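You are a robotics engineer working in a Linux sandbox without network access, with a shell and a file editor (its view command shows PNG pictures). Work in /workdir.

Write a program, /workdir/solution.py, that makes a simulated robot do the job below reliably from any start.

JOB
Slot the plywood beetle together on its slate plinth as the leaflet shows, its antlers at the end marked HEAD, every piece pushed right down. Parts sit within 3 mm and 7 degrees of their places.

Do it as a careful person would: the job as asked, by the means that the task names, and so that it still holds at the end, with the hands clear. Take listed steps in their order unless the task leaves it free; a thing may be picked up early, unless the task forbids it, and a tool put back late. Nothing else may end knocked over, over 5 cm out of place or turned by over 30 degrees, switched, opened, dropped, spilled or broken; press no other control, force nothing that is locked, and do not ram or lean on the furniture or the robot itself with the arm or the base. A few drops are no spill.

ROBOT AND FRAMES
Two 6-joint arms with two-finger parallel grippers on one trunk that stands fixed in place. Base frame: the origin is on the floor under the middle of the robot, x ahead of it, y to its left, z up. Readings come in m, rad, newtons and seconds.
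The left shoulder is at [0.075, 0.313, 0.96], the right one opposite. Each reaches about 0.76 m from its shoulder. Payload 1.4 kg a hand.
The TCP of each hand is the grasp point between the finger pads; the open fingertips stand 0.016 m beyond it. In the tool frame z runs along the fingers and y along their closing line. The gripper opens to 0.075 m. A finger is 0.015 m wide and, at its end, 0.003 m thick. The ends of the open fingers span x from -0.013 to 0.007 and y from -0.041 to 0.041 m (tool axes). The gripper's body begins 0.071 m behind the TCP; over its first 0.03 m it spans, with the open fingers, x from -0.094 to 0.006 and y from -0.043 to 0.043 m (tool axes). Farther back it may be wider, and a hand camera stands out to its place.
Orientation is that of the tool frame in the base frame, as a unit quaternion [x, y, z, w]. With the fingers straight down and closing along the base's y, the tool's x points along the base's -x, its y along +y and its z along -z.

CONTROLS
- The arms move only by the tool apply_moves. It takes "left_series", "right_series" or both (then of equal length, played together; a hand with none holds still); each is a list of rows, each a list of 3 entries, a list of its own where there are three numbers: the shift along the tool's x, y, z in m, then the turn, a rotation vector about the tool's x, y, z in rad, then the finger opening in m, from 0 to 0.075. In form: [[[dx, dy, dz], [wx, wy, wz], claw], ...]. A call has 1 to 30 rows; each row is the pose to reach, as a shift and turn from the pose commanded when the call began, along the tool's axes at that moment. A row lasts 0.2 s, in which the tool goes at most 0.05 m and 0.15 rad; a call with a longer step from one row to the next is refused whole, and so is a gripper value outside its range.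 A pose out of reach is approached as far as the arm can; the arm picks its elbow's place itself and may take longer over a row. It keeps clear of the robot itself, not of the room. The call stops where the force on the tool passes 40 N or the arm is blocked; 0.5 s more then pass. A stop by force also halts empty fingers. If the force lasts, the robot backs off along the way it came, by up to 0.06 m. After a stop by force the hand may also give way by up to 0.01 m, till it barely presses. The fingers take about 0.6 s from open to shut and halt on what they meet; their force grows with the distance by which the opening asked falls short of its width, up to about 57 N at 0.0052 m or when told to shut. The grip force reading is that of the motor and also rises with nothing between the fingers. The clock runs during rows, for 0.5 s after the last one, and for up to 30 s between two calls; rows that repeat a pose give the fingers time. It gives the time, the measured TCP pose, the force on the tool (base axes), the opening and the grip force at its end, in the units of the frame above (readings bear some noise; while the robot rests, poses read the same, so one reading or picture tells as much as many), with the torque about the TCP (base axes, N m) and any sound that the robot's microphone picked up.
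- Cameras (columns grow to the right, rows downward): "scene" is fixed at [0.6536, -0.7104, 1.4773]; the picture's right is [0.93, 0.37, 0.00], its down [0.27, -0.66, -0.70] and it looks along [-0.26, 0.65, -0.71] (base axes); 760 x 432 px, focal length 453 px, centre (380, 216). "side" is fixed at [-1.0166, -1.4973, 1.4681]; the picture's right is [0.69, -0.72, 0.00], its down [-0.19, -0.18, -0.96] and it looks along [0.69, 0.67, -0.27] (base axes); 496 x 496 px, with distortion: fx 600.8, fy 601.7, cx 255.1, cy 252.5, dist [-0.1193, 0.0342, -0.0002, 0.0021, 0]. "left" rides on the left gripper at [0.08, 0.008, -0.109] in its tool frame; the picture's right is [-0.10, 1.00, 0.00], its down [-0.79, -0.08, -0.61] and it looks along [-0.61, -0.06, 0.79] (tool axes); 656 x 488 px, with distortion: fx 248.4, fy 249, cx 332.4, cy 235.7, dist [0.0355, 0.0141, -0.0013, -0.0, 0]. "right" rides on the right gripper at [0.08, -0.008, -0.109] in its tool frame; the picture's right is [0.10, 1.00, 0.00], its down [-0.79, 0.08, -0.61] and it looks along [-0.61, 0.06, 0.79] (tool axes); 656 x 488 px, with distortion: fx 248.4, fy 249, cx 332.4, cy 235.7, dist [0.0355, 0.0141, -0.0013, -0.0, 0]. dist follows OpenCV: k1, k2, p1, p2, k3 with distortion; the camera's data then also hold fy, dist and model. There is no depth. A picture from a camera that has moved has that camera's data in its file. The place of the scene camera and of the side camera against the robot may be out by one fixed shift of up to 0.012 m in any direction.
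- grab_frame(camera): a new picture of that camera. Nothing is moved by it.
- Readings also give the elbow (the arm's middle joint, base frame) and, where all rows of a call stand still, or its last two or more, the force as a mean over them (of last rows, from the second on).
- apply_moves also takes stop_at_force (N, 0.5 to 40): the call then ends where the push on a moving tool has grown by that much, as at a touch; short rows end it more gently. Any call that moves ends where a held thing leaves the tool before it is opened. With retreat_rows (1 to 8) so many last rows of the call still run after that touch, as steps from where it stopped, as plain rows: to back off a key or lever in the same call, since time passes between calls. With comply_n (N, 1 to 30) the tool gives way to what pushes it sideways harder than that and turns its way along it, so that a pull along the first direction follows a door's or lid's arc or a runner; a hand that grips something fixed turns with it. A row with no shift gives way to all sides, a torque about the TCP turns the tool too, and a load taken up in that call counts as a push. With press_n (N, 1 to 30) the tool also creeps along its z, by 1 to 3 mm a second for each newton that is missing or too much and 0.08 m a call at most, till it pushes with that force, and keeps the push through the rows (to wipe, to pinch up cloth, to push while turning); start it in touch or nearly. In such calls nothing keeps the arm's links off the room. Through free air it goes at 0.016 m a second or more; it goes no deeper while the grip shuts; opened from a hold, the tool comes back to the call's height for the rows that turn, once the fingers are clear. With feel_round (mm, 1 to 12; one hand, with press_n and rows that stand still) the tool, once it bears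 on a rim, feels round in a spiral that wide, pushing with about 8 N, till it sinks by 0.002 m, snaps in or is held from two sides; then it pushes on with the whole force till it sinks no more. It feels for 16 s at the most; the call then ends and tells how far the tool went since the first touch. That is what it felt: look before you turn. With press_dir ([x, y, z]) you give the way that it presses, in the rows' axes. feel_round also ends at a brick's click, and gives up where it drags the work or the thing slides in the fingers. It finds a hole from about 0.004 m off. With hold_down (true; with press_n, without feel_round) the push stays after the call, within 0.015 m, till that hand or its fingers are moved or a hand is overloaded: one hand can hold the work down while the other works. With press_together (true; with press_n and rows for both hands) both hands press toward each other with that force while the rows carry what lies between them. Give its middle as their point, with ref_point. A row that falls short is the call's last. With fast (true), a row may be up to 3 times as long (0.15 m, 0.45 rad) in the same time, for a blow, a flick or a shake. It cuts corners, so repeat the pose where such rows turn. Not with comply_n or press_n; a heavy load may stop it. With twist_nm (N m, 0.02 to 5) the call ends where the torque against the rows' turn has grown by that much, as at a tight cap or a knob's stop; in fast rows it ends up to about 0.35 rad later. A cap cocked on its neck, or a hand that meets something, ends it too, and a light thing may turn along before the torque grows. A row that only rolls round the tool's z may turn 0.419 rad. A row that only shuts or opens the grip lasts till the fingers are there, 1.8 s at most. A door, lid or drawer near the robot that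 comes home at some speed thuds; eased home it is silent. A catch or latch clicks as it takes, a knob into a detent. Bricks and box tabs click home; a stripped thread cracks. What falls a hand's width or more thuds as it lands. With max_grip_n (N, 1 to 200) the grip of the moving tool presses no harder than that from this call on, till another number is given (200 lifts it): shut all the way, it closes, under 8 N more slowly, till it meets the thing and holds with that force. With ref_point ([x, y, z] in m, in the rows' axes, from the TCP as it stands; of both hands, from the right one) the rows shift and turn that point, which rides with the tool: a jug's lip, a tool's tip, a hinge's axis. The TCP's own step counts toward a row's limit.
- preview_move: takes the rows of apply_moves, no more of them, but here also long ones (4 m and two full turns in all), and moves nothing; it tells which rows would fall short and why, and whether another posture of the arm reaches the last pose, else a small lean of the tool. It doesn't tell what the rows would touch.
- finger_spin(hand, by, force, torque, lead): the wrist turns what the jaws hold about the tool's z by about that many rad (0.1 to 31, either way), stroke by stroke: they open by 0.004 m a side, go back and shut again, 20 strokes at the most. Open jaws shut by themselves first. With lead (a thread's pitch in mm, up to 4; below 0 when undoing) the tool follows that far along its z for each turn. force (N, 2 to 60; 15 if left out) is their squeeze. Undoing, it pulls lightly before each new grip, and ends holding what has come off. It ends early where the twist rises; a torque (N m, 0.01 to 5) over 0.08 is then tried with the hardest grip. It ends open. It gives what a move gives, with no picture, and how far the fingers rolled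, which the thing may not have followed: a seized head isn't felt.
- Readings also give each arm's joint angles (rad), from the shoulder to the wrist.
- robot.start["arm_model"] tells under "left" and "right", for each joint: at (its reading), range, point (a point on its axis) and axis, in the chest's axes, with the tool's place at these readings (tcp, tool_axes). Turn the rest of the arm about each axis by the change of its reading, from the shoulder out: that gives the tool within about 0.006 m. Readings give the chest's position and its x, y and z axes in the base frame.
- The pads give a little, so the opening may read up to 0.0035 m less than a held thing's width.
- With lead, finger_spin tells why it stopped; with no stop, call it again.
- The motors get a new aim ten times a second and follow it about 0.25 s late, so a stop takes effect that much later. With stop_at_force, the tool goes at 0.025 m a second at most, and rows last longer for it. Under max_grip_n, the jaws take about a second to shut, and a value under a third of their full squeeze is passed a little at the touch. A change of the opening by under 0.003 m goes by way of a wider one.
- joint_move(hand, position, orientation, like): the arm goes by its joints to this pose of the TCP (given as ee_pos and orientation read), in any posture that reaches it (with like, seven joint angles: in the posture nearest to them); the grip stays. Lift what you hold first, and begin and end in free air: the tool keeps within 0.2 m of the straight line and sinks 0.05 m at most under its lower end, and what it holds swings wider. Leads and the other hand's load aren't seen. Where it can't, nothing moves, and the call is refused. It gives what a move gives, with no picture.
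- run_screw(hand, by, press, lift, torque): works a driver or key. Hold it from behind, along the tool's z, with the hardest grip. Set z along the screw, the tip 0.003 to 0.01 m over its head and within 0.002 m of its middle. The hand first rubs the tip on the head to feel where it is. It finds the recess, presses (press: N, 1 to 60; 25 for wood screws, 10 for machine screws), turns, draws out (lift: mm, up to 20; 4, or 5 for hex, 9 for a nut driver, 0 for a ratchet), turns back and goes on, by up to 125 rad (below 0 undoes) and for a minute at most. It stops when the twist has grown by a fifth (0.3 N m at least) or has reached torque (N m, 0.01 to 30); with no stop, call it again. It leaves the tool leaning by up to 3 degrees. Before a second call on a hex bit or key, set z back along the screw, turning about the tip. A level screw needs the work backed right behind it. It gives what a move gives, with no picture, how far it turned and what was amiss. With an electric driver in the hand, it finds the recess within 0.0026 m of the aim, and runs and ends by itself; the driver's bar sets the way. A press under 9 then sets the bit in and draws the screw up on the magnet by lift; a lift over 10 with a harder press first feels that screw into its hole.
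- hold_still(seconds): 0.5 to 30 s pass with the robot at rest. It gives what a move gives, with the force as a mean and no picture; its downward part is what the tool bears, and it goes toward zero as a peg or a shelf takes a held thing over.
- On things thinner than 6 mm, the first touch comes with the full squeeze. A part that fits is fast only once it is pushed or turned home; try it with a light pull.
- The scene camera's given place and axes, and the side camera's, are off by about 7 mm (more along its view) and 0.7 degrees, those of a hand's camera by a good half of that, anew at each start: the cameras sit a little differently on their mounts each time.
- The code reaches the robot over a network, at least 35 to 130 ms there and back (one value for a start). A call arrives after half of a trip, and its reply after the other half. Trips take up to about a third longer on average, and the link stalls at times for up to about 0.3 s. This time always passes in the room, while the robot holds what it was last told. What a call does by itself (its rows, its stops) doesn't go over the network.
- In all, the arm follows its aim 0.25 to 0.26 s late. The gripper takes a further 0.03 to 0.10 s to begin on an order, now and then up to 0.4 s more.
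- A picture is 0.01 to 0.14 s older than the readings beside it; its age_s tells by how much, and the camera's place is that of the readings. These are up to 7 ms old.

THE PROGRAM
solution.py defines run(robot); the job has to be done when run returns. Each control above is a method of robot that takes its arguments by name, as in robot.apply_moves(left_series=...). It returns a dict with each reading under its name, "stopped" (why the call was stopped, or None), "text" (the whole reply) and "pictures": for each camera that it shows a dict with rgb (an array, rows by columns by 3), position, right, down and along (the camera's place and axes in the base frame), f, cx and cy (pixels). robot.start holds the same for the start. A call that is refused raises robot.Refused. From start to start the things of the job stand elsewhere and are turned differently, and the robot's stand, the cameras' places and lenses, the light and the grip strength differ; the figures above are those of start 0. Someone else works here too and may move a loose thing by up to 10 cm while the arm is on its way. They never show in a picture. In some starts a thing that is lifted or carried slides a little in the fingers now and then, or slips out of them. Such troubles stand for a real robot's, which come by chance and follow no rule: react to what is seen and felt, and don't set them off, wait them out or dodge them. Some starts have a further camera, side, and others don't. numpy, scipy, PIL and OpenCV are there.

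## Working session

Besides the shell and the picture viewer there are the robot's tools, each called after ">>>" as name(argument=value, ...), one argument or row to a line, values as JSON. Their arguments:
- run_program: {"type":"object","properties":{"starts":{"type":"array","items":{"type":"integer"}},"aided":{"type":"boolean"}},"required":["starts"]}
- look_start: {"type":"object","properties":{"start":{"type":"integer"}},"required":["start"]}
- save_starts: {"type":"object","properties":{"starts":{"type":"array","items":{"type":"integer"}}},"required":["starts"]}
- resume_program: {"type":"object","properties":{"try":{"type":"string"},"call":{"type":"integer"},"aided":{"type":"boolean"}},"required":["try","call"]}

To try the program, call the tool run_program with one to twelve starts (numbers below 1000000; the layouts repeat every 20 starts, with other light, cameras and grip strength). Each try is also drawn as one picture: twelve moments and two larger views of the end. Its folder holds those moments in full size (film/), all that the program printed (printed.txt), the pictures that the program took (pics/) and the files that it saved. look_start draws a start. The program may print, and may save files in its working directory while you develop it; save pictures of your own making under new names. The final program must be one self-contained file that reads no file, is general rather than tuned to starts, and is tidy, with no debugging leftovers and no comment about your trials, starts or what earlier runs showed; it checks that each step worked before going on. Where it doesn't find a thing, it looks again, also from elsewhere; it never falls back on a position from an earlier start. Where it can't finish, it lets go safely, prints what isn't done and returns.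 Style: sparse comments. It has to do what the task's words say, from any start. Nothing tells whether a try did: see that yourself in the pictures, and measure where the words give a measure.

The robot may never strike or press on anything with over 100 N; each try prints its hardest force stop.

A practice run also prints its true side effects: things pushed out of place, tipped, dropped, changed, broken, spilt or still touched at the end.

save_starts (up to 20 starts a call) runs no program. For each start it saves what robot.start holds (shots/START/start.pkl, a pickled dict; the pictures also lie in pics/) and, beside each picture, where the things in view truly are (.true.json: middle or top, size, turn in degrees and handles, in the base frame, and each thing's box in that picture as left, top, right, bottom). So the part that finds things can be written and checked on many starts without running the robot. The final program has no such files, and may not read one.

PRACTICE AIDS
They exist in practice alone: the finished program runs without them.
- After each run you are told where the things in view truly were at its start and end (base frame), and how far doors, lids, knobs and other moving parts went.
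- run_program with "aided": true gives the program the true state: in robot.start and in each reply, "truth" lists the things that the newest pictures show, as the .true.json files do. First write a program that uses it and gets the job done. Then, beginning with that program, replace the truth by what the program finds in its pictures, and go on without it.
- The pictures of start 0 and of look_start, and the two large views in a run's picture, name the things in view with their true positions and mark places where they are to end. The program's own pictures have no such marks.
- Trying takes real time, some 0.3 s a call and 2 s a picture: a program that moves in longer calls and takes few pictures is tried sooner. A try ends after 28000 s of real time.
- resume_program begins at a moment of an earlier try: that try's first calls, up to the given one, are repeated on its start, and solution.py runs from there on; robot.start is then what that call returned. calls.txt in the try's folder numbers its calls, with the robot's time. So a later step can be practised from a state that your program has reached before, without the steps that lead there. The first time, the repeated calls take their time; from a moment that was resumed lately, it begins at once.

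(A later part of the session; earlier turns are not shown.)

View /workdir/runs/034_start407/film.png

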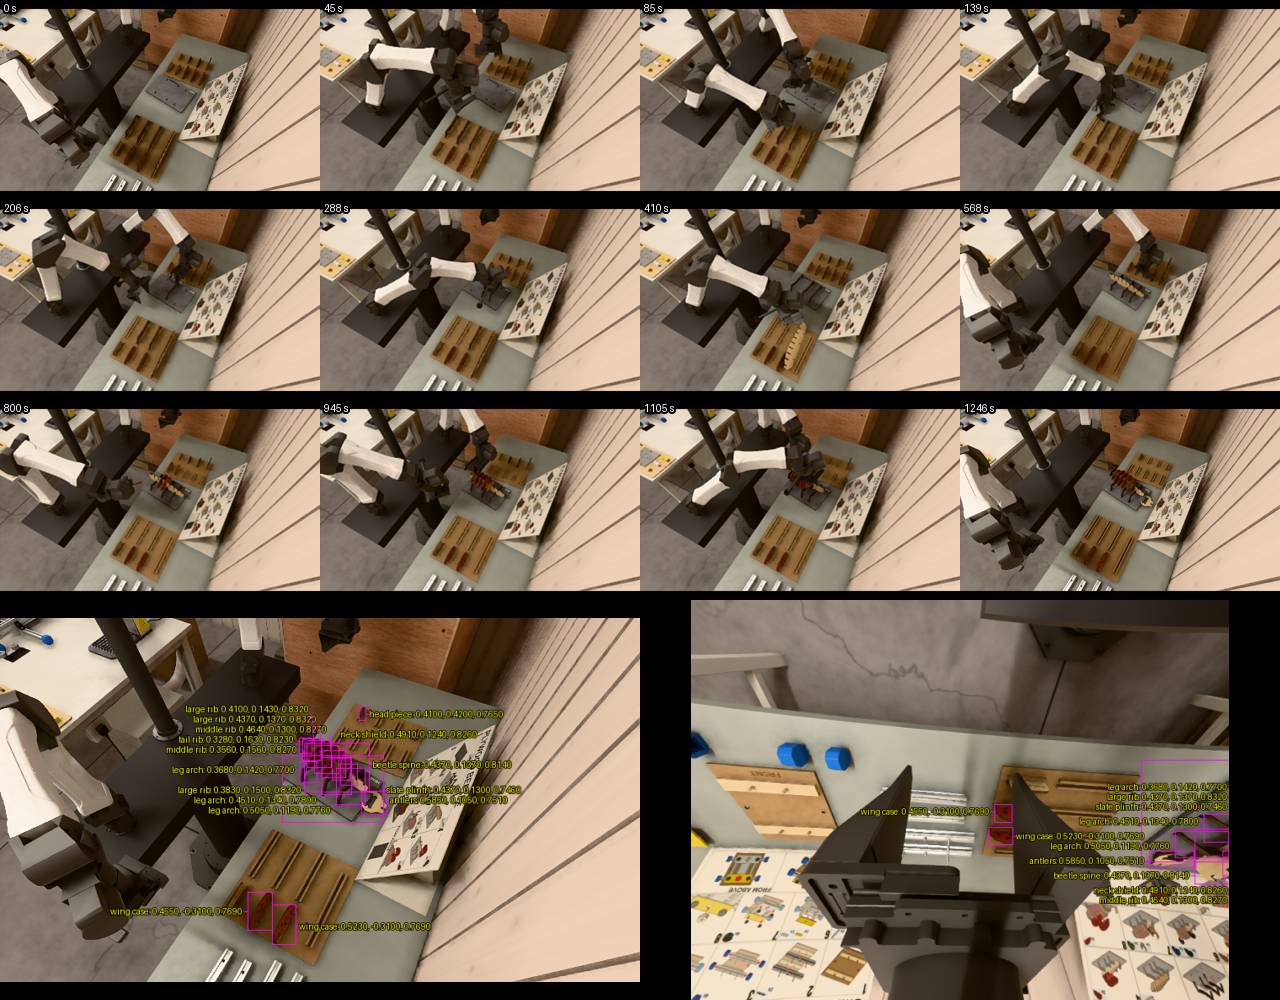

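```bash
cd /workdir; cat src/e_kit.py | head -120; cat dev/ov.py
```

```text
# The kit, in mm. A piece's frame: x along it, y through the sheet, z up from its lower edge.
SLOT, CHAMFER, HALF = 3.3, 1.6, 3
BENCH_HEIGHT = 0.74
FIELD = 40
PLINTH_TOP, HOLE_DEPTH, BOARD_TOP = 12, 10.3, 6
RAIL, RAILS = 10.3, 19.4  # their height, and the width of a pair
LEG_STATIONS = (-70, -14, 70)
BENCH, BURNT, BIRCH, GRIPPER = (165, 170, 160), (95, 62, 40), (225, 195, 140), (55, 50, 48)
SLATE, HOLE, BOARD = (128, 125, 130), (15, 15, 18), (190, 150, 95)


def slot(x, mouth, floor):
    lip = mouth + np.sign(floor - mouth) * CHAMFER
    half = [(SLOT, floor), (SLOT, lip), (SLOT + CHAMFER, mouth)]
    return [(x - u, z) for u, z in half[::-1]] + [(x + u, z) for u, z in half]


def mirrored(half):
    return half + [(-x, z) for x, z in half[::-1] if x]


def dome(a, b, notch=()):
    arc = [(a * np.cos(t), 8 + b * np.sin(t)) for t in np.arange(8) * np.pi / 16]
    if notch:
        arc = [p for p in arc if p[0] > notch[0][0] + 1] + notch + [p for p in arc if p[0] < notch[-1][0] - 1]
    return mirrored(slot(0, 0, 12)[3:] + [(a - 3, 0)] + arc + [(0, 8 + b)])


def spine_outline():
    mouths = (44, 46, 52, 55, 62, 64, 62, 55, 46)
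    below = [p for x in LEG_STATIONS for p in slot(x, 0, 10)]
    above = [p for i, mouth in enumerate(mouths) for p in slot(28 * i - 112, mouth, 34)]
    return [(-108, 0)] + below + [(104, 0), (126, 22), (124, 40)] + above[::-1] + [(-126, 36), (-124, 14)]


class Kind:
    def __init__(self, outline, colour, spots=(), symmetric=True):
        self.outline, self.symmetric = np.array(outline, float), symmetric
        self.height = self.outline[:, 1].max()
        solid = Solid().prism(outline, 1, -HALF, HALF, colour, BURNT)
        ring = np.exp(0.2j * np.pi * np.arange(10))
        for x, z, radius, tint in spots:
            for sign in (-1, 1):
                solid.patch(np.c_[x + radius * ring.real, z + radius * ring.imag], 1, sign * HALF, sign, tint)
        self.solid = solid.done()
        self.length = np.ptp(self.outline[:, 0])
        mask = np.zeros((2 * (70 + 2 * FIELD), 2 * (260 + 2 * FIELD)), np.uint8)
        cv2.fillPoly(mask, [np.round(32 * (self.outline + (130 + FIELD, FIELD))).astype(np.int32)], 1, shift=4)
        self.field = (cv2.distanceTransform(1 - mask, cv2.DIST_L2, 5) - cv2.distanceTransform(mask, cv2.DIST_L2, 5)) / 2
        sides = np.roll(self.outline, -1, 0) - self.outline
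        sizes = np.linalg.norm(sides, axis=1)
        counts = (sizes // 4 + 1).astype(int)
        self.edge = np.vstack([a + np.outer(np.arange(n) / n, d) for a, d, n in zip(self.outline, sides, counts)])
        self.rim = np.vstack([np.insert(self.edge, 1, y, 1) for y in (-HALF, HALF)]) * MM
        chords = np.roll(self.edge, -1, 0) - np.roll(self.edge, 1, 0)
        self.shares = np.linalg.norm(chords, axis=1) / 2
        self.normals = chords[:, ::-1] * (0.5, -0.5) / self.shares[:, None]
        self.normals *= np.sign((self.normals * self.edge).sum(1) @ self.shares)
        self.pitch = np.sqrt((self.field < 0).sum() / 4 / 70)
        grid = np.mgrid[-130:130:self.pitch, self.pitch / 2:70:self.pitch].reshape(2, -1).T
        self.face = grid[self.outside(*grid.T) < 0]
        self.middle = np.insert(self.face.mean(0), 1, 0) * MM

    def outside(self, x, z):
        """Signed distance from the outline, in mm."""
        i = np.clip(2 * (z + FIELD) + 0.5, 0, self.field.shape[0] - 1).astype(int)
        j = np.clip(2 * (x + 130 + FIELD) + 0.5, 0, self.field.shape[1] - 1).astype(int)
        return self.field[i, j]

    def distance(self, points):
        x, y, z = points.T / MM
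        a, b = self.outside(x, z), np.abs(y) - HALF
        return (np.hypot(a.clip(0), b.clip(0)) + np.maximum(a, b).clip(None, 0)) * MM


KINDS = {
    "leg arch": Kind(mirrored([(24, 30), (46, 40), (55, 12), (55, 1.6), (56.6, 0), (65.4, 0), (67, 1.6), (67, 12),
                               (54, 57), (22, 50)] + slot(0, 50, 40)[:2:-1]), (62, 44, 32)),
    "spine": Kind(spine_outline(), BIRCH, symmetric=False),
    "large rib": Kind(dome(52, 48, slot(27, 45.8, 32)[:2:-1] + slot(27, 51.3, 32)[2::-1]), (200, 60, 35)),
    "middle rib": Kind(dome(40, 39), (225, 135, 35)),
    "neck shield": Kind(dome(36, 37), (58, 48, 40)),
    "tail rib": Kind(dome(26, 30), (60, 105, 185)),
    "antlers": Kind(mirrored(slot(0, 0, 12)[3:] + [(16, 0), (20, 16), (33, 28), (37, 46), (29, 62), (17, 69), (26, 52),
                                                   (18, 49), (25, 42), (21, 34), (12, 36)]), BIRCH),
    "head piece": Kind(dome(24, 30), (85, 140, 60), [(x, 24, 5.5, (225, 220, 205)) for x in (-11, 11)]),
    "wing case": Kind(mirrored(slot(0, 0, 12)[3:] + slot(28, 0, 12) + [(48, 0), (47, 22), (36, 38), (16, 46)]),
                      (200, 55, 30), [(x, z, 4.7, (45, 25, 20)) for x, z in mirrored([(29, 23), (9.6, 34), (0, 21)])]),
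    "name plate": Kind(mirrored([(33.4, 0), (35, 1.6), (35, 34), (31, 38)]), BIRCH),
}

# Each rack: the size of its board, and per groove the piece, its middle and the length of the rails.
RACKS = [
    ((270, 262), [("leg arch", x, 54, 145) for x in (-110, -40, 30)] + [("spine", 105, -1, 200)]
     + [("name plate", -110, -81, 75)] + [("wing case", x, -81, 90) for x in (-40, 30)]),
    ((270, 235), [("middle rib", x, -52.5, 80) for x in (-110, -55)] + [("large rib", x, -52.5, 80) for x in (0, 55, 110)]
     + [(name, x, 67.5, 56) for name, x in (("head piece", -85), ("tail rib", -20), ("neck shield", 45), ("antlers", 110))]),
]


def seat(x, y, z, across):
    return frame(turn(Z * np.pi / 2 * across), np.array([x, y, PLINTH_TOP - HOLE_DEPTH + z]) * MM)


# The leaflet's steps: every piece with its seat on the plinth, whose HEAD end is at -x.
STEPS = [
    [("leg arch", seat(x, 0, 0, True)) for x in sorted(LEG_STATIONS, key=abs)],
    [("spine", seat(0, 0, 30, False))],
    [("large rib", seat(x, 0, 52, True)) for x in (0, 28, 56)],
    [("middle rib", seat(x, 0, 52, True)) for x in (-28, 84)],
    [("neck shield", seat(-56, 0, 52, True)), ("tail rib", seat(112, 0, 52, True))],
    [("antlers", seat(-112, 0, 52, True)), ("head piece", seat(-84, 0, 52, True))],
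    [("wing case", seat(28, y, 72, False)) for y in (-27, 27)],
    [("name plate", seat(28, -71, 0, False))],
]
SEATS = sum(STEPS, [])
PLINTH_SIZE = (260, 170)
HOLES = [(x, y, 7, 13.2) for x in LEG_STATIONS for y in (-61, 61)] + [(28, -71, 71, 7)]


from lib import *
run=[r for r in sorted(os.listdir('/workdir/runs')) if r.startswith(sys.argv[1])][0];ims=[]
for i in sys.argv[2:]:
    full=i.endswith('f');K,h,v,m,tag=relook(run,int(i.rstrip('f')))
    ims.append(show(K,h,v,'%s %s %s'%(i,h.side,tag),**(dict(z=.92,crop=(0,0,656,488)) if full else {})))
sheet(ims,2 if len(ims)<5 else 3)
```

```bash
cd /workdir/dev; cat vw.py | head -30; python ov.py 034_start407 94 95 96 97 98 99 2>&1 | tail -3
```

```text
import pickle,cv2,numpy as np
def pics(run):
    L=pickle.load(open(f'/workdir/runs/{run}/log.pkl','rb'))
    return [dict(l[4]['pictures'][l[1]],side=l[1],tag=l[2],rd=l[3],truth=l[4].get('truth')) for l in L if l[0]=='pic']
def g(a,p=0.75): return (255*(a/255.)**p).astype(np.uint8)
def sheet(ims,cols,name='a'):
    h=max(i.shape[0] for i in ims);w=max(i.shape[1] for i in ims)
    ims=[cv2.copyMakeBorder(i,0,h-i.shape[0],0,w-i.shape[1],0) for i in ims]
    while len(ims)%cols: ims.append(np.zeros_like(ims[0]))
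    cv2.imwrite(f'/workdir/pics/{name}.png',np.vstack([np.hstack(ims[k:k+cols]) for k in range(0,len(ims),cols)]))
def lab(im,t):
    im=np.ascontiguousarray(im); cv2.putText(im,str(t),(3,16),0,0.55,(0,255,255),2); return im
from scipy.spatial.transform import Rotation as Rot
def K(c): return np.array([[c['f'],0,c['cx']],[0,c.get('fy',c['f']),c['cy']],[0,0,1.]])
def campose(c): return np.array(c['position']),Rot.from_matrix(np.array([c['right'],c['down'],c['along']]).T).as_matrix()
def proj(c,X,pose=None):
    p,R=pose or campose(c)
    Y=(np.asarray(X,float)-p)@R
    x,y=Y[...,0]/Y[...,2],Y[...,1]/Y[...,2]
    k1,k2,p1,p2,k3=c.get('dist',[0]*5); r=x*x+y*y; s=1+r*(k1+r*(k2+r*k3))
    return np.stack([c['f']*(x*s+2*p1*x*y+p2*(r+2*x*x))+c['cx'],c.get('fy',c['f'])*(y*s+p1*(r+2*y*y)+2*p2*x*y)+c['cy']],-1)
def rect(c,o,ex,ey,xr,yr,res,pose=None,p=0.75):
    xs=np.arange(xr[0],xr[1],res);ys=np.arange(yr[1],yr[0],-res)
    X=np.array(o)+xs[None,:,None]*np.array(ex)+ys[:,None,None]*np.array(ey)
    U=proj(c,X,pose).astype(np.float32)
    return g(cv2.remap(c['rgb'],U[...,0],U[...,1],cv2.INTER_CUBIC)[:,:,::-1],p)
def grid(im,xr,yr,res,step=0.01,col=(255,255,0)):
    im=np.ascontiguousarray(im);o=im.copy()
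    for k in range(int(np.ceil(xr[0]/step)),int(xr[1]/step)+1):
        u=int(round((k*step-xr[0])/res));cv2.line(o,(u,0),(u,im.shape[0]),col,1)
```

View /workdir/pics/a.png

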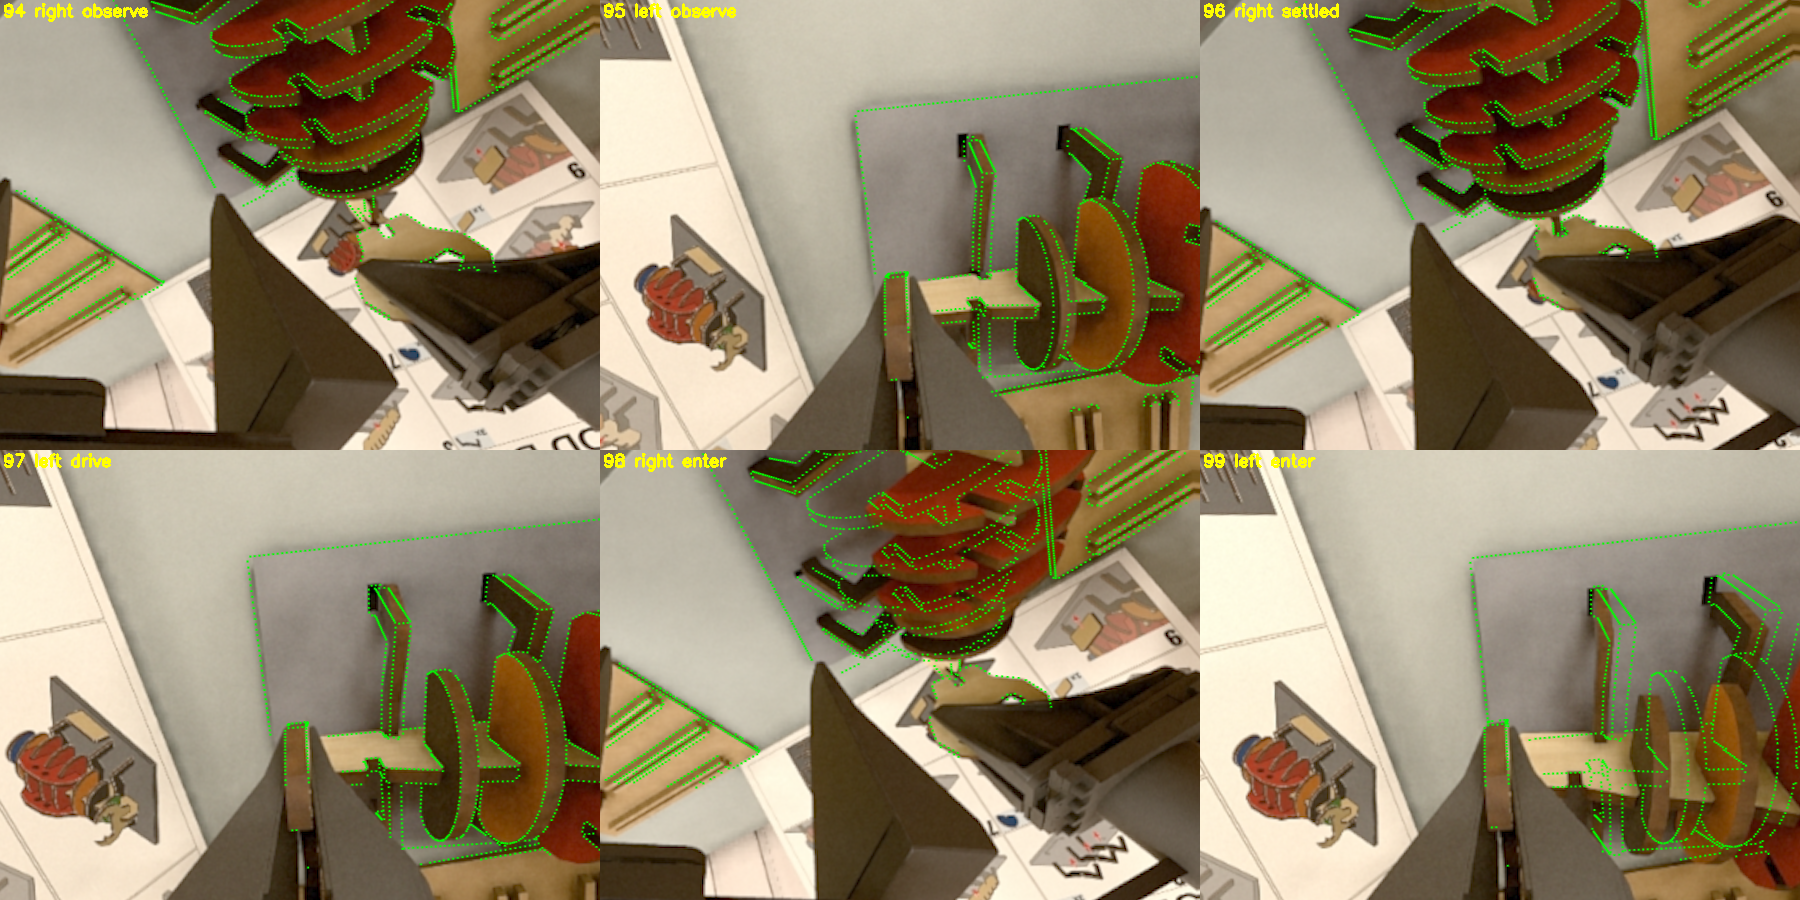

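```bash
cd /workdir; ls runs/034_start407/pics | tail -5; ls runs/034_start407/pics | wc -l; dev/lg 034_start407 200 | grep -E '=====|LOOK' | awk '/===== neck/{f=1} f' | head -24; cat src/f_belief.py
```

```text
643_right.png
646_left.json
646_left.png
650_left.json
650_left.png
244
1323 ===== neck shield left True cost 0.2 lean 0 tilt 0 [14.  0. 34.] 
1332 LOOK 77 l close_on 0.52/1194
1360 LOOK 78 r observe 0.60/1290 held 0.58/66 [  0.2   0.   -2.4  -0.4 -57.8  -0.7] true [11.5 -3.5 -3.3]
1363 LOOK 79 l observe 0.59/1702 held 0.53/92 [  0.   -0.   -1.9   2.2 -58.9   1.1] plinth 0.32/80 true [11.4 -3.4 -3.4]
1384 LOOK 80 r settled 0.60/1211 held 0.57/40 [  0.1  -0.   -2.    2.4 -61.5   1.2] true [10.6 -3.  -3.6]
1390 LOOK 81 r stays 0.60/1237
1392 ===== tail rib left True cost 0.8 lean 0 tilt 0 [14.  0. 30.] 
1407 LOOK 82 l close_on 0.52/1178
1433 LOOK 83 r observe 0.57/1419 held 0.69/45 [ -0.6  -0.   -2.9  -1.  -41.4   0.1] leg arch 0.34/60 true [10.4 -2.2 -3.2]
1436 LOOK 84 l observe 0.64/1535 held 0.58/71 [ -0.   -0.   -2.8   3.2 -43.    1.1] plinth 0.20/69 true [10.5 -2.7 -3. ]
1458 LOOK 85 r settled 0.51/1375 held 0.64/32 [  0.7  -0.   -3.    3.  -39.9   1.8] spine 0.21/176 true [10.8 -1.7 -3.5]
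1463 LOOK 86 l drive 0.59/1397 held 0.60/67 [  0.1  -0.   -2.8   4.5 -44.7   1.4] plinth 0.10/95 true [11.  -2.7 -3.6]
1478 LOOK 87 r enter 0.44/1341 held 0.59/33 [ -0.5  -0.   -2.7   4.3 -55.9   1.5] spine 0.14/167 middle rib 0.22/66 large rib 0.27/109 true [11.3 -1.9 -2.7]
1483 LOOK 88 l enter 0.39/1358 held 0.62/66 [  0.   -0.   -2.4   4.4 -62.4   1. ] plinth 0.05/110 spine 0.16/141 large rib 0.33/197 large rib 0.34/206 true [11.2 -1.9 -2.8]
1497 LOOK 89 l enter 0.38/1377 held 0.63/68 [  0.1  -0.   -2.4   4.9 -61.7   1.2] plinth 0.07/118 spine 0.17/144 large rib 0.34/196 large rib 0.34/203 true [10.9 -2.  -2.7]
1511 LOOK 90 l enter 0.38/1392 held 0.58/70 [  0.   -0.   -2.3   5.1 -59.5   1.2] plinth 0.10/115 spine 0.19/147 large rib 0.32/201 large rib 0.34/212 true [10.3 -2.8 -2.7]
1548 LOOK 91 r settled 0.35/1310 held 0.65/27 [  0.   -0.   -2.9   5.  -66.6   1.1] spine 0.09/161 middle rib 0.17/63 large rib 0.18/111 large rib 0.23/111 large rib 0.29/95 neck shield 0.23/50 true [
1557 LOOK 92 r stays 0.38/1321 spine 0.11/155 middle rib 0.21/70 large rib 0.20/108 large rib 0.24/111 large rib 0.29/90 neck shield 0.25/45
1557 ===== antlers left True cost 2.8 lean 6 tilt -12 [-21.9   0.   41.5] 
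1567 LOOK 93 l close_on 0.52/778
1618 LOOK 94 r observe 0.55/1494 held 0.55/62 [ 0.   0.  -2.6 -0.7 -6.6 -0.1] plinth 0.20/81 true [10.8 -3.7 -0.5]
1623 LOOK 95 l observe 0.42/1172 held 0.41/45 [-0.7 -0.   0.6  0.2 -4.7  1.5] plinth 0.11/146 leg arch 0.18/117 neck shield 0.26/84 true [10.4 -3.3 -1.4]
1645 LOOK 96 r settled 0.61/1494 held 0.57/44 [ 0.4 -0.   0.8 -0.5  5.9  2.2] plinth 0.31/81 true [10.7 -3.8 -3. ]
1650 LOOK 97 l drive 0.50/1130 held 0.40/45 [-0.6 -0.   0.5 -1.2 -3.6  2.8] plinth 0.24/141 leg arch 0.24/140 true [11.4 -2.9 -3.1]
EDGE_BIAS = spread(0.12, 0.08)


class Node:
    """A frame that rides on another one; the belief holds how far it is off its nominal place."""

    def __init__(self, belief, parent, local, sd, solid=None, name=""):
        self.belief, self.solid, self.name = belief, solid, name
        self.at = belief.grow(np.ones(6))
        belief.nodes.append(self)
        self.put(parent, local, sd)

    def put(self, parent, local, sd, pose=None):
        self.parent, self.local = parent, local
        off = 0 if pose is None else untwist(inv(parent.pose @ local) @ pose)
        self.belief.reset(self.at, sd, off)

    def loosen(self, sd):
        self.belief.P[self.at, self.at] += np.diag(sd ** 2)

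    @property
    def off(self):
        return self.belief.x[self.at]

    @property
    def sd(self):
        return np.sqrt(np.diag(self.belief.P)[self.at])

    def support(self):
        return self.parent.pose @ self.local, self.parent.motion.copy()

    def refresh(self):
        nominal, self.motion = self.support()
        self.pose = nominal @ twist(self.off)
        self.motion[:, self.at] += adjoint(frame(nominal[:3, :3], self.pose[:3, 3]))


class Room:
    parent, pose = None, np.eye(4)

    def __init__(self, size):
        self.motion = np.zeros((6, size))


class Belief:
    """One Gaussian over the errors of the arms and of all poses, updated by matching edges."""

    SIZE = 200

    def __init__(self):
        self.x, self.P = np.zeros(self.SIZE), np.zeros((self.SIZE, self.SIZE))
        self.room, self.nodes, self.used = Room(self.SIZE), [], 0
        self.rng = np.random.default_rng(0)

    def grow(self, sd, mean=0):
        at = slice(self.used, self.used + len(sd))
        self.used = at.stop
        self.x[at], self.P[at, at] = mean, np.diag(np.square(sd))
        return at

    def reset(self, at, sd, mean=0):
        self.P[at], self.P[:, at] = 0, 0
        self.x[at], self.P[at, at] = mean, np.diag(sd ** 2)
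        self.refresh()

    def fade(self, at, keep, sd):
        self.x[at] *= keep
        self.P[at] *= keep
        self.P[:, at] *= keep
        self.P[at, at] += np.diag((1 - keep ** 2) * sd ** 2)

    def refresh(self, x=None):
        if x is not None:
            self.x = x.copy()
        done, todo = {self.room}, self.nodes
        while todo:
            for node in todo:
                if node.parent in done:
                    node.refresh()
                    done.add(node)
            todo = [node for node in todo if node not in done]

    def supposing(self, camera, body, step, origin=None):
        """The likeliest state in which the camera sees the body as if it had moved by this step."""
        A = adjoint(inv(body.pose)) @ (body.motion - camera.motion)
        S = A @ self.P @ A.T + np.diag(spread((1, 1, 30), (8, 8, 0.5)) ** 2)
        return (self.x if origin is None else origin) + self.P @ A.T @ np.linalg.solve(S, step)

    def draw(self, scale=1.0):
        values, vectors = np.linalg.eigh(self.P)
        return self.x + scale * vectors @ (np.sqrt(values.clip(0)) * self.rng.normal(size=self.SIZE))

    def match(self, view, camera, bodies, wanted, start=None, blur=10.0):
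        """Fit the state to one picture, without taking the result over."""
        prior, result = self.x, Match(self.x, self.P)
        x = prior if start is None else start
        for _ in range(5):
            self.refresh(x)
            view.pose = camera.pose
            index, local, uv, normal, jump = view.edge_points(bodies, wanted)
            if len(index) < 12:
                break
            seen, first, group = np.unique(index, return_index=True, return_inverse=True)
            seen = [bodies[i] for i in seen]
            world = np.vstack([carry(b.pose, p) for b, p in zip(seen, np.split(local, first[1:]))])
            P = carry(inv(view.pose), world)
            g = view.f / P[:, 2:] * np.c_[normal, -(normal * P[:, :2]).sum(1) / P[:, 2]] @ view.pose[:3, :3].T
            rows = np.c_[g, np.cross(world, g)]
            outer = rows[:, :, None] * rows[:, None, :]
            A = np.vstack([b.motion - camera.motion for b in seen])
            PA = self.P @ A.T
            S = A @ PA + block_diag(*[adjoint(b.pose) * EDGE_BIAS ** 2 @ adjoint(b.pose).T for b in seen])
            own = np.array([S[k:k + 6, k:k + 6] for k in range(0, len(S), 6)])
            width = np.clip(1.3 * np.sqrt((outer * own[group]).sum((1, 2)) + 0.5), 0.7, blur)
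            blur = width.max()
            offset, quality = view.candidates(uv, normal, jump, 2 * blur + 2, 2.0 if blur > 5 else 1.0)
            y0, y = A @ (prior - x), np.zeros(len(S))
            for shrink in (1, 1, 0.8, 0.8, 0.65, 0.5, 0.5, 0.4, 0.4, 0.4):
                s = np.maximum(width * shrink, 0.65)
                miss = offset - (rows * y.reshape(-1, 6)[group]).sum(1)[:, None]
                w = quality * np.exp(-0.5 * (miss / s[:, None]) ** 2)
                w /= w.sum(1, keepdims=True) + 0.3
                trust = 1 / (0.25 + 1.0 * s * s)
                H = block_diag(*np.add.reduceat(outer * (trust * w.sum(1))[:, None, None], first))
                b = np.add.reduceat(rows * (trust * (w * offset).sum(1))[:, None], first).ravel()
                gain = np.eye(len(S)) + H @ S
                pull = np.linalg.solve(gain, b - H @ y0)
                y = y0 + S @ pull
            x = prior + PA @ pull
            if blur < 1.8:
                hits = np.add.reduceat(w.sum(1), first)
                result = Match(x, self.P - PA @ np.linalg.solve(gain, H) @ PA.T, pull @ S @ pull,
                               dict(zip(seen, zip(hits, np.bincount(group)))))
                break
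            blur = max(0.45 * blur, 1.5)
        self.refresh(prior)
        return result

    def accept(self, match):
        self.P = (match.P + match.P.T) / 2
        self.refresh(match.x)


class Match:
    def __init__(self, x, P, strain=0.0, edges=None):
        self.x, self.P, self.edges = x, P, edges or {}
        self.score = sum(hits - 0.28 * count for hits, count in self.edges.values()) - strain / 2

    def count(self, *bodies):
        return sum(self.edges.get(body, (0, 0))[1] for body in bodies)

    def share(self, *bodies):
        return sum(self.edges.get(body, (0, 0))[0] for body in bodies) / max(self.count(*bodies), 1)
```

```bash
cd /workdir; for d in runs/03[014]_start*; do awk -v D=$(basename $d) '/=====/{if(n)print D,n,s; n="";s=""; if($0~/antlers|tail rib/)n=$3" "$4" "$5} n&&/ (peck|down|pressed|seen|nudge) /{x=$0; sub(/^ *[0-9]+ /,"",x); k=substr(x,1,2); sub(/^[a-z]+ \[ */,"",x); split(x,a," +"); s=s" "k"("a[1]","a[2]","a[3]")"} END{if(n)print D,n,s}' $d/log.txt; done | cut -c1-220
```

```text
031_start300 tail rib left  pe(-1.4,0.7,15.7) do(0.1,0.2,8.8) do(0.1,-1.4,3.3) pr(-0.1,4.7,-1.1) se(0.,1.3,-0.1)
031_start300 antlers left True  pe(-3.4,2.2,16.7) do(-0.2,-0.,9.) do(-0.2,-0.3,3.2) pr(-0.4,-6.,-4.) se(0.1,-0.6,-0.1)
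031_start301 tail rib left  pe(0.,1.5,17.7) do(0.4,0.3,10.5) do(-0.6,-0.3,2.4) pr(-1.6,-6.9,-0.9) se(-0.7,-1.4,0.7)
031_start301 antlers left True  pe(-2.,-1.,14.6) do(-2.9,2.5,10.3) do(-2.9,3.6,10.6) se(-2.9,1.8,12.5) pe(-1.4,2.3,8.8) nu(-1.5,4.,7.2) pr(1.6,-6.6,-7.3) se(-0.6,-1.6,-0.5)
031_start302 tail rib left  pe(-1.,-1.,18.) do(-0.6,0.1,10.6) do(-0.5,1.8,9.7) pr(1.5,-6.7,-3.3) se(-0.3,-1.4,-0.2)
031_start302 antlers left True  pe(-0.1,0.8,14.9) do(0.5,0.9,6.4) pr(0.4,-5.4,0.1) se(0.7,-1.7,0.)
031_start305 tail rib left  pe(-0.,-0.1,17.9) do(-0.2,0.1,10.4) do(-0.4,-0.7,4.5) pr(3.7,-6.2,-4.2) se(0.3,-2.5,-0.9)
031_start305 antlers left True  pe(0.9,-1.1,13.1) do(0.8,0.5,1.3) pr(1.3,7.1,-2.1) se(0.2,2.,2.7) pr(0.9,6.,-1.6) se(0.5,1.1,0.1)
031_start307 tail rib left  pe(0.9,-0.2,16.2) do(0.5,0.3,6.2) pr(1.5,-5.3,0.2) se(-0.3,-1.2,0.7)
031_start307 antlers left True  pe(0.2,0.5,14.1) do(0.2,0.4,3.5) pr(1.3,5.9,-1.7) se(0.7,0.5,-0.6)
031_start309 tail rib left  pe(-0.2,-0.5,15.7) do(-0.4,-0.3,10.5) do(-0.2,-1.,5.3) pr(0.8,-7.1,-1.4) se(1.,-2.8,-0.8)
031_start309 antlers left True  pe(0.7,-0.1,15.5) do(0.,-0.6,7.6) pr(2.3,4.9,-1.5) se(0.,0.9,-0.3)
031_start310 tail rib left  pe(0.8,-0.9,17.5) do(0.1,-1.6,11.1) do(0.1,-0.4,3.5) pr(2.1,6.8,-1.5) se(-0.1,1.,-0.3)
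031_start310 antlers left True  pe(0.3,1.5,14.4) do(1.2,0.3,9.4) do(0.4,-1.2,3.9) pr(1.5,5.2,-0.8) se(0.,1.9,-0.4)
031_start312 tail rib left  pe(-0.3,-1.7,16.7) do(-1.,-1.2,9.3) do(0.7,-0.3,3.2) pr(1.7,-6.4,-2.3) se(0.,-0.8,0.)
031_start312 antlers left True  pe(0.3,-1.2,14.) do(-1.9,-1.4,9.6) do(-2.,-0.9,9.2) pr(1.6,5.2,-0.8) se(0.3,2.,0.1)
031_start313 tail rib left  pe(2.1,-1.4,16.5) do(0.7,-0.9,7.5) pr(2.7,-7.9,-1.9) se(0.5,-3.,-0.9)
031_start313 antlers left True  pe(-0.4,-0.2,15.6) do(-0.4,-0.1,7.2) pr(-0.1,-4.8,-0.8) se(-0.4,-1.7,0.2)
031_start316 tail rib left 
031_start317 tail rib left  pe(0.3,-0.3,16.9) do(0.1,-0.2,8.5) do(-0.2,-0.1,3.5) pr(0.5,-4.8,-1.) se(0.4,-0.9,0.)
031_start317 antlers left True  pe(0.2,0.2,12.7) do(0.8,0.5,3.2) pr(0.4,7.6,-2.7) se(-1.,1.7,0.3)
031_start319 tail rib left  pe(0.1,-0.2,17.4) do(0.5,-0.2,8.9) do(0.1,-0.2,4.1) pr(0.9,-4.7,-1.) se(0.7,-1.5,-0.5)
031_start319 antlers left True  pe(-0.6,-0.2,17.5) do(-1.2,-0.,10.7) do(-0.7,-0.2,4.3) pr(-2.2,-7.6,-3.8) se(-0.7,-1.,-0.1)
034_start400 tail rib left  pe(0.1,0.6,17.7) do(0.4,0.3,9.9) do(0.6,0.2,3.6) pr(0.,-4.8,-0.6) se(-0.6,-0.6,-0.1)
034_start400 antlers left True  pe(-3.4,0.5,15.2) do(-1.,2.9,11.6) do(-0.1,3.5,10.5) se(-1.,-0.3,11.4) pe(0.2,0.4,10.9) nu(0.9,0.7,9.7) se(1.1,-0.1,10.7) pe(1.8,-0.6,11.7) se(1.5,-0.2,11.6) pe(-0.3,1.1,10.7) nu(-0.3,4.,8
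034_start401 tail rib left  pe(-0.5,-0.2,17.7) do(-0.6,0.5,7.2) pr(-0.1,-5.9,-1.3) se(-0.5,-1.,0.3)
034_start401 antlers left True  pe(0.3,-0.6,15.2) do(0.5,-0.8,8.4) do(-0.1,-0.8,4.) pr(2.8,-6.2,-4.9) se(-0.1,-0.5,0.2)
034_start407 tail rib left  pe(1.8,0.2,16.2) do(0.7,1.,10.3) do(-0.,2.2,8.5) do(-0.2,2.5,8.3) pr(0.5,-0.9,7.6) pr(0.1,-1.1,7.) se(0.8,-0.8,10.7) pe(0.3,1.,9.9) nu(-1.,1.6,8.7) se(-2.6,-0.6,9.4) pe(-2.3,-0.2,8.9) nu(-2.1,
034_start407 antlers left True  pe(0.8,-0.7,12.5) do(0.6,-1.6,4.3) pr(1.,3.1,-0.9) se(3.1,-0.2,11.8) pe(2.1,-9.3,13.6) se(1.3,-8.4,12.8) pe(-0.2,1.3,14.) do(0.1,0.4,4.1) pr(0.7,9.2,-5.4) se(0.1,5.4,-2.5) pe(0.2,0.8,11.7)
034_start409 tail rib left  pe(-0.4,-0.5,18.4) do(-0.1,0.2,9.1) do(0.6,0.5,2.9) pr(0.9,-4.,-1.7) se(0.1,-0.3,-0.2)
034_start409 antlers left True  pe(1.2,-2.5,15.) do(-0.9,-1.7,10.) do(-1.2,-1.7,9.7) pr(2.,6.5,-1.6) se(0.2,1.7,0.3)
034_start414 tail rib left 
034_start416 tail rib left  pe(0.8,-0.4,16.8) do(1.3,0.,7.3) pr(3.,-5.9,-0.8) se(1.4,-1.7,-0.6)
034_start416 antlers left True  pe(-1.7,-0.8,13.1) do(0.1,0.6,7.3) pr(1.,-6.8,-4.) se(-0.3,-0.9,-0.2)
034_start417 tail rib left  se(set,down,[)
034_start417 tail rib left  pe(0.4,-0.2,17.6) do(0.4,-0.8,9.8) do(0.7,-0.1,2.8) pr(0.1,-5.6,-0.9) se(1.1,-1.8,-1.)
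034_start417 antlers left True  pe(0.9,0.3,16.5) do(0.8,-0.4,10.) do(1.3,-0.5,5.) pr(0.8,7.,-2.4) se(-0.5,1.4,1.4)
034_start419 tail rib left 
```

```bash
cd /workdir; dev/lg 034_start407 150 | awk '/===== tail/{f=1} /===== antl/{f=0} f' | grep -v LOOK; dev/lg 034_start400 150 | awk '/===== antl/{f=1} /===== head/{f=0} f' | cut -c1-150; cd dev; python ov.py 034_start407 83 84 85 86 87 91 2>&1 | tail -3
```

```text
1392 ===== tail rib left True cost 0.8 lean 0 tilt 0 [14.  0. 30.] 
1410 grasp miss [-1.7  0.2  0.5] [-0.   0.1 -0.   0.   0.   0. ]
1411 in [-0.2  0.1  0.2] [-0.4 -0.1  1.3]
1412 width 0.0051 0.006
1425 watch 5.5 [ 0.6 -0.7  0.5  1.3  0.6 -0.5]
1441 peck [ 1.8  0.2 16.2  2.  -6.3 -4.2] [0.3 0.7 3.1] [-0.  0. -0.  0.  0.  0.]
1444 down [ 0.7  1.  10.3  7.1  3.2  3.6] [0.2 0.1 5.2]
1446 down [-0.   2.2  8.5  7.1  3.2 -0.7] [1.  2.6 7.6]
1447 down [-0.2  2.5  8.3  9.5  4.6 -0.7] [-4.7  3.6  5.4]
1450 pressed [ 0.5 -0.9  7.6  2.6 -0.2  0.1] [-7.4  2.7 11.4]
1452 pressed [ 0.1 -1.1  7.   1.7  3.8  3. ] [-8.9  2.3 12. ]
1458 seen [ 0.8 -0.8 10.7 11.  18.5 -3.6]
1472 peck [ 0.3  1.   9.9  8.1  2.4 -5.1] [-1.5  0.7  9.2] [-1.5  0.8 -0.   0.   0.   0. ]
1474 nudge [-1.   1.6  8.7  9.1  6.3 -7.5] [-1.2  1.9  9.7]
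1483 seen [ -2.6  -0.6   9.4  27.9 -15.4 -18.1]
1491 peck [ -2.3  -0.2   8.9   2.5   8.5 -10.7] [-4.2  0.5  8.7] [-2.   0.9 -0.   0.   0.  -2. ]
1493 nudge [-2.1 -0.1  8.4  1.9 11.3 -9.5] [-2.6  0.8 10.8]
1497 seen [ -2.6  -0.8   9.   18.2   9.6 -11.8]
1504 peck [-2.1 -0.9  9.1 -0.5 14.   1.8] [-2.2  0.1  8.5] [-1.8 -0.1 -0.   0.   0.  -6.4]
1507 nudge [-2.1 -0.5  8.  -3.4 15.5 -2.6] [-2.   1.3 10.4]
1511 seen [-2.3 -1.1  8.6 14.9 18.5 -3.8]
1520 peck [  1.4  -5.7   3.2 -13.3  -1.7   7.9] [ 0.2 -1.1  3.6] [-1.4 -1.  -0.   0.   0.  -5.8]
1533 peck [ 3.3 -1.6 15.9 -0.5 -6.5  5.7] [-0.6 -0.4  1.7] [-1.4 -1.  -0.   0.   0.  -5.8]
1536 down [1.  1.2 8.7 9.9 2.1 8.7] [-2.   1.6  5.3]
1538 down [-0.1  0.8  5.6  4.6  3.1 10.2] [-3.2  3.6  6.1]
1542 pressed [  1.7  -6.6   0.4 -18.6  -5.6  13.6] [-6.   2.9  6.1]
1548 seen [-2.2 -2.6 -2.1 -8.9 -9.  11.1]
1557 seated? tail rib [  0.6  -1.5  -1.6 -58.3 -43.9  -5.3] 0.49 30
1557 ##### 11 call 531 cpu 137
1510 ===== antlers left True cost 8.7 lean 0 tilt 22 [22.6 -7.1 56.9] EDGE 33
1517 LOOK 87 l close_on 0.54/639
1519 grasp miss [-1.5 -1.  -3.9] [-0.  0.  0.  0.  0.  0.]
1522 in [-1.7  0.6  0.1] [1.5 1.2 1.3]
1524 width 0.0145 0.0156
1539 watch 4.7 [ 0.4 -1.4  1.7  0.3 -0.1 -0.2]
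1548 LOOK 88 r observe 0.62/681 held 0.60/71 [ 0.1 -0.3 -0.2 13.   0.5 -8.9] true [ 2.1 -5.  -1.1]
1551 LOOK 89 l observe 0.57/894 held 0.50/187 [-0.3  0.2 -0.4  4.5  3.2 -8.8] true [ 1.5 -5.6 -0.7]
1555 peck [-3.4  0.5 15.2 -4.8  5.7  5.2] [ 0.  -0.9  1.9] [-0.  0.  0.  0.  0.  0.]
1558 down [-1.   2.9 11.6  5.9 -3.5  6.7] [-2.1  2.4  3.8]
1560 down [-0.1  3.5 10.5 14.2 -3.7  9.1] [1.6 0.4 4.8]
1566 LOOK 90 r settled 0.61/625 held 0.63/53 [-0.3  0.  -0.4  6.9  2.9 -8.8] true [ 2.1 -5.1 -1.3]
1566 seen [-1.  -0.3 11.4 17.3 -6.3  8.7]
1569 LOOK 91 l drive 0.60/1002 held 0.57/178 [-0.2 -0.1 -0.4  1.6  2.9 -7. ] true [ 1.9 -5.1 -1.1]
1576 peck [ 0.2  0.4 10.9  2.4 -3.4 -0.6] [-0.5 -0.1  3.5] [-0.1  1.9  0.   0.   0.   0. ]
1578 nudge [ 0.9  0.7  9.7  7.2 -4.7  0.9] [0.1 0.  4.8]
1582 LOOK 92 r enter 0.58/627 held 0.66/48 [-0.2 -0.   0.2  3.6  2.6 -6.8] large rib 0.29/85 true [ 2.3 -5.2 -1.2]
1585 LOOK 93 l enter 0.59/984 held 0.56/180 [-0.1 -0.1 -0.4 -0.3  1.9 -7. ] spine 0.27/49 true [ 2.2 -5.3 -0.9]
1585 seen [ 1.1 -0.1 10.7 12.  -1.2  7.6]
1592 peck [ 1.8 -0.6 11.7  2.6 -6.4  0.6] [-1.2  0.   4.4] [ 0.1  2.   0.   0.   0.  -0.3]
1595 LOOK 94 l enter 0.59/979 held 0.56/179 [-0.1 -0.1 -0.4 -0.7  1.6 -7. ] true [ 2.1 -6.  -0.7]
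1595 seen [ 1.5 -0.2 11.6  3.6 -8.3 -3.4]
1604 peck [-0.3  1.1 10.7  5.  -1.2  1.7] [ 0.2 -0.4  3.4] [ 0.5  1.2  0.   0.   0.  -0. ]
1606 nudge [-0.3  4.   8.9 17.7 -4.8  5.1] [1.4 0.7 4.2]
1610 LOOK 95 l enter 0.61/953 held 0.56/171 [-0.1 -0.1 -0.4 -0.6  1.5 -6.8] true [ 2.2 -5.5 -0.6]
1610 seen [ 0.1  3.3  8.9 24.  -4.   5.5]
1617 peck [ 0.5 -0.5  9.7  3.4 -3.2 -0.3] [-0.8  0.4  3.4] [0.8 1.7 0.  0.  0.  0.7]
1618 nudge [ 0.3 -0.2  7.6  4.6 -3.2  0.4] [-1.2  0.7  4.4]
1622 LOOK 96 r enter 0.59/603 held 0.67/45 [-0.1 -0.2 -0.   0.5  1.2 -6.9] large rib 0.32/87 true [ 2.2 -5.7 -0.7]
1625 LOOK 97 l enter 0.60/983 held 0.56/160 [-0.1 -0.2 -0.4 -1.5  0.7 -7.1] true [ 2.1 -5.8 -0.3]
1625 seen [ 0.   0.1  7.8  4.  -3.3  0.5]
1631 peck [-0.8 -3.   1.6 -7.   5.6  2.1] [-0.9  1.   4.6] [0.8 1.4 0.  0.  0.  0.5]
1634 pressed [ -1.6  -9.4  -3.5 -32.4   8.9  -4.6] [6.6 0.1 8.9]
1639 LOOK 98 r settled 0.61/582 held 0.66/49 [-0.1 -0.3 -0.6 -2.9  0.9 -7.3] true [ 1.7 -4.9 -1.5]
1639 seen [  0.5  -1.2   0.3 -13.3  -0.4   3.5]
1643 LOOK 99 r stays 0.60/661
1643 seated? antlers [-0.2 -0.6  0.3  8.3  4.  18.5] 0.66 97
1643 ##### 12 call 560 cpu 137
```

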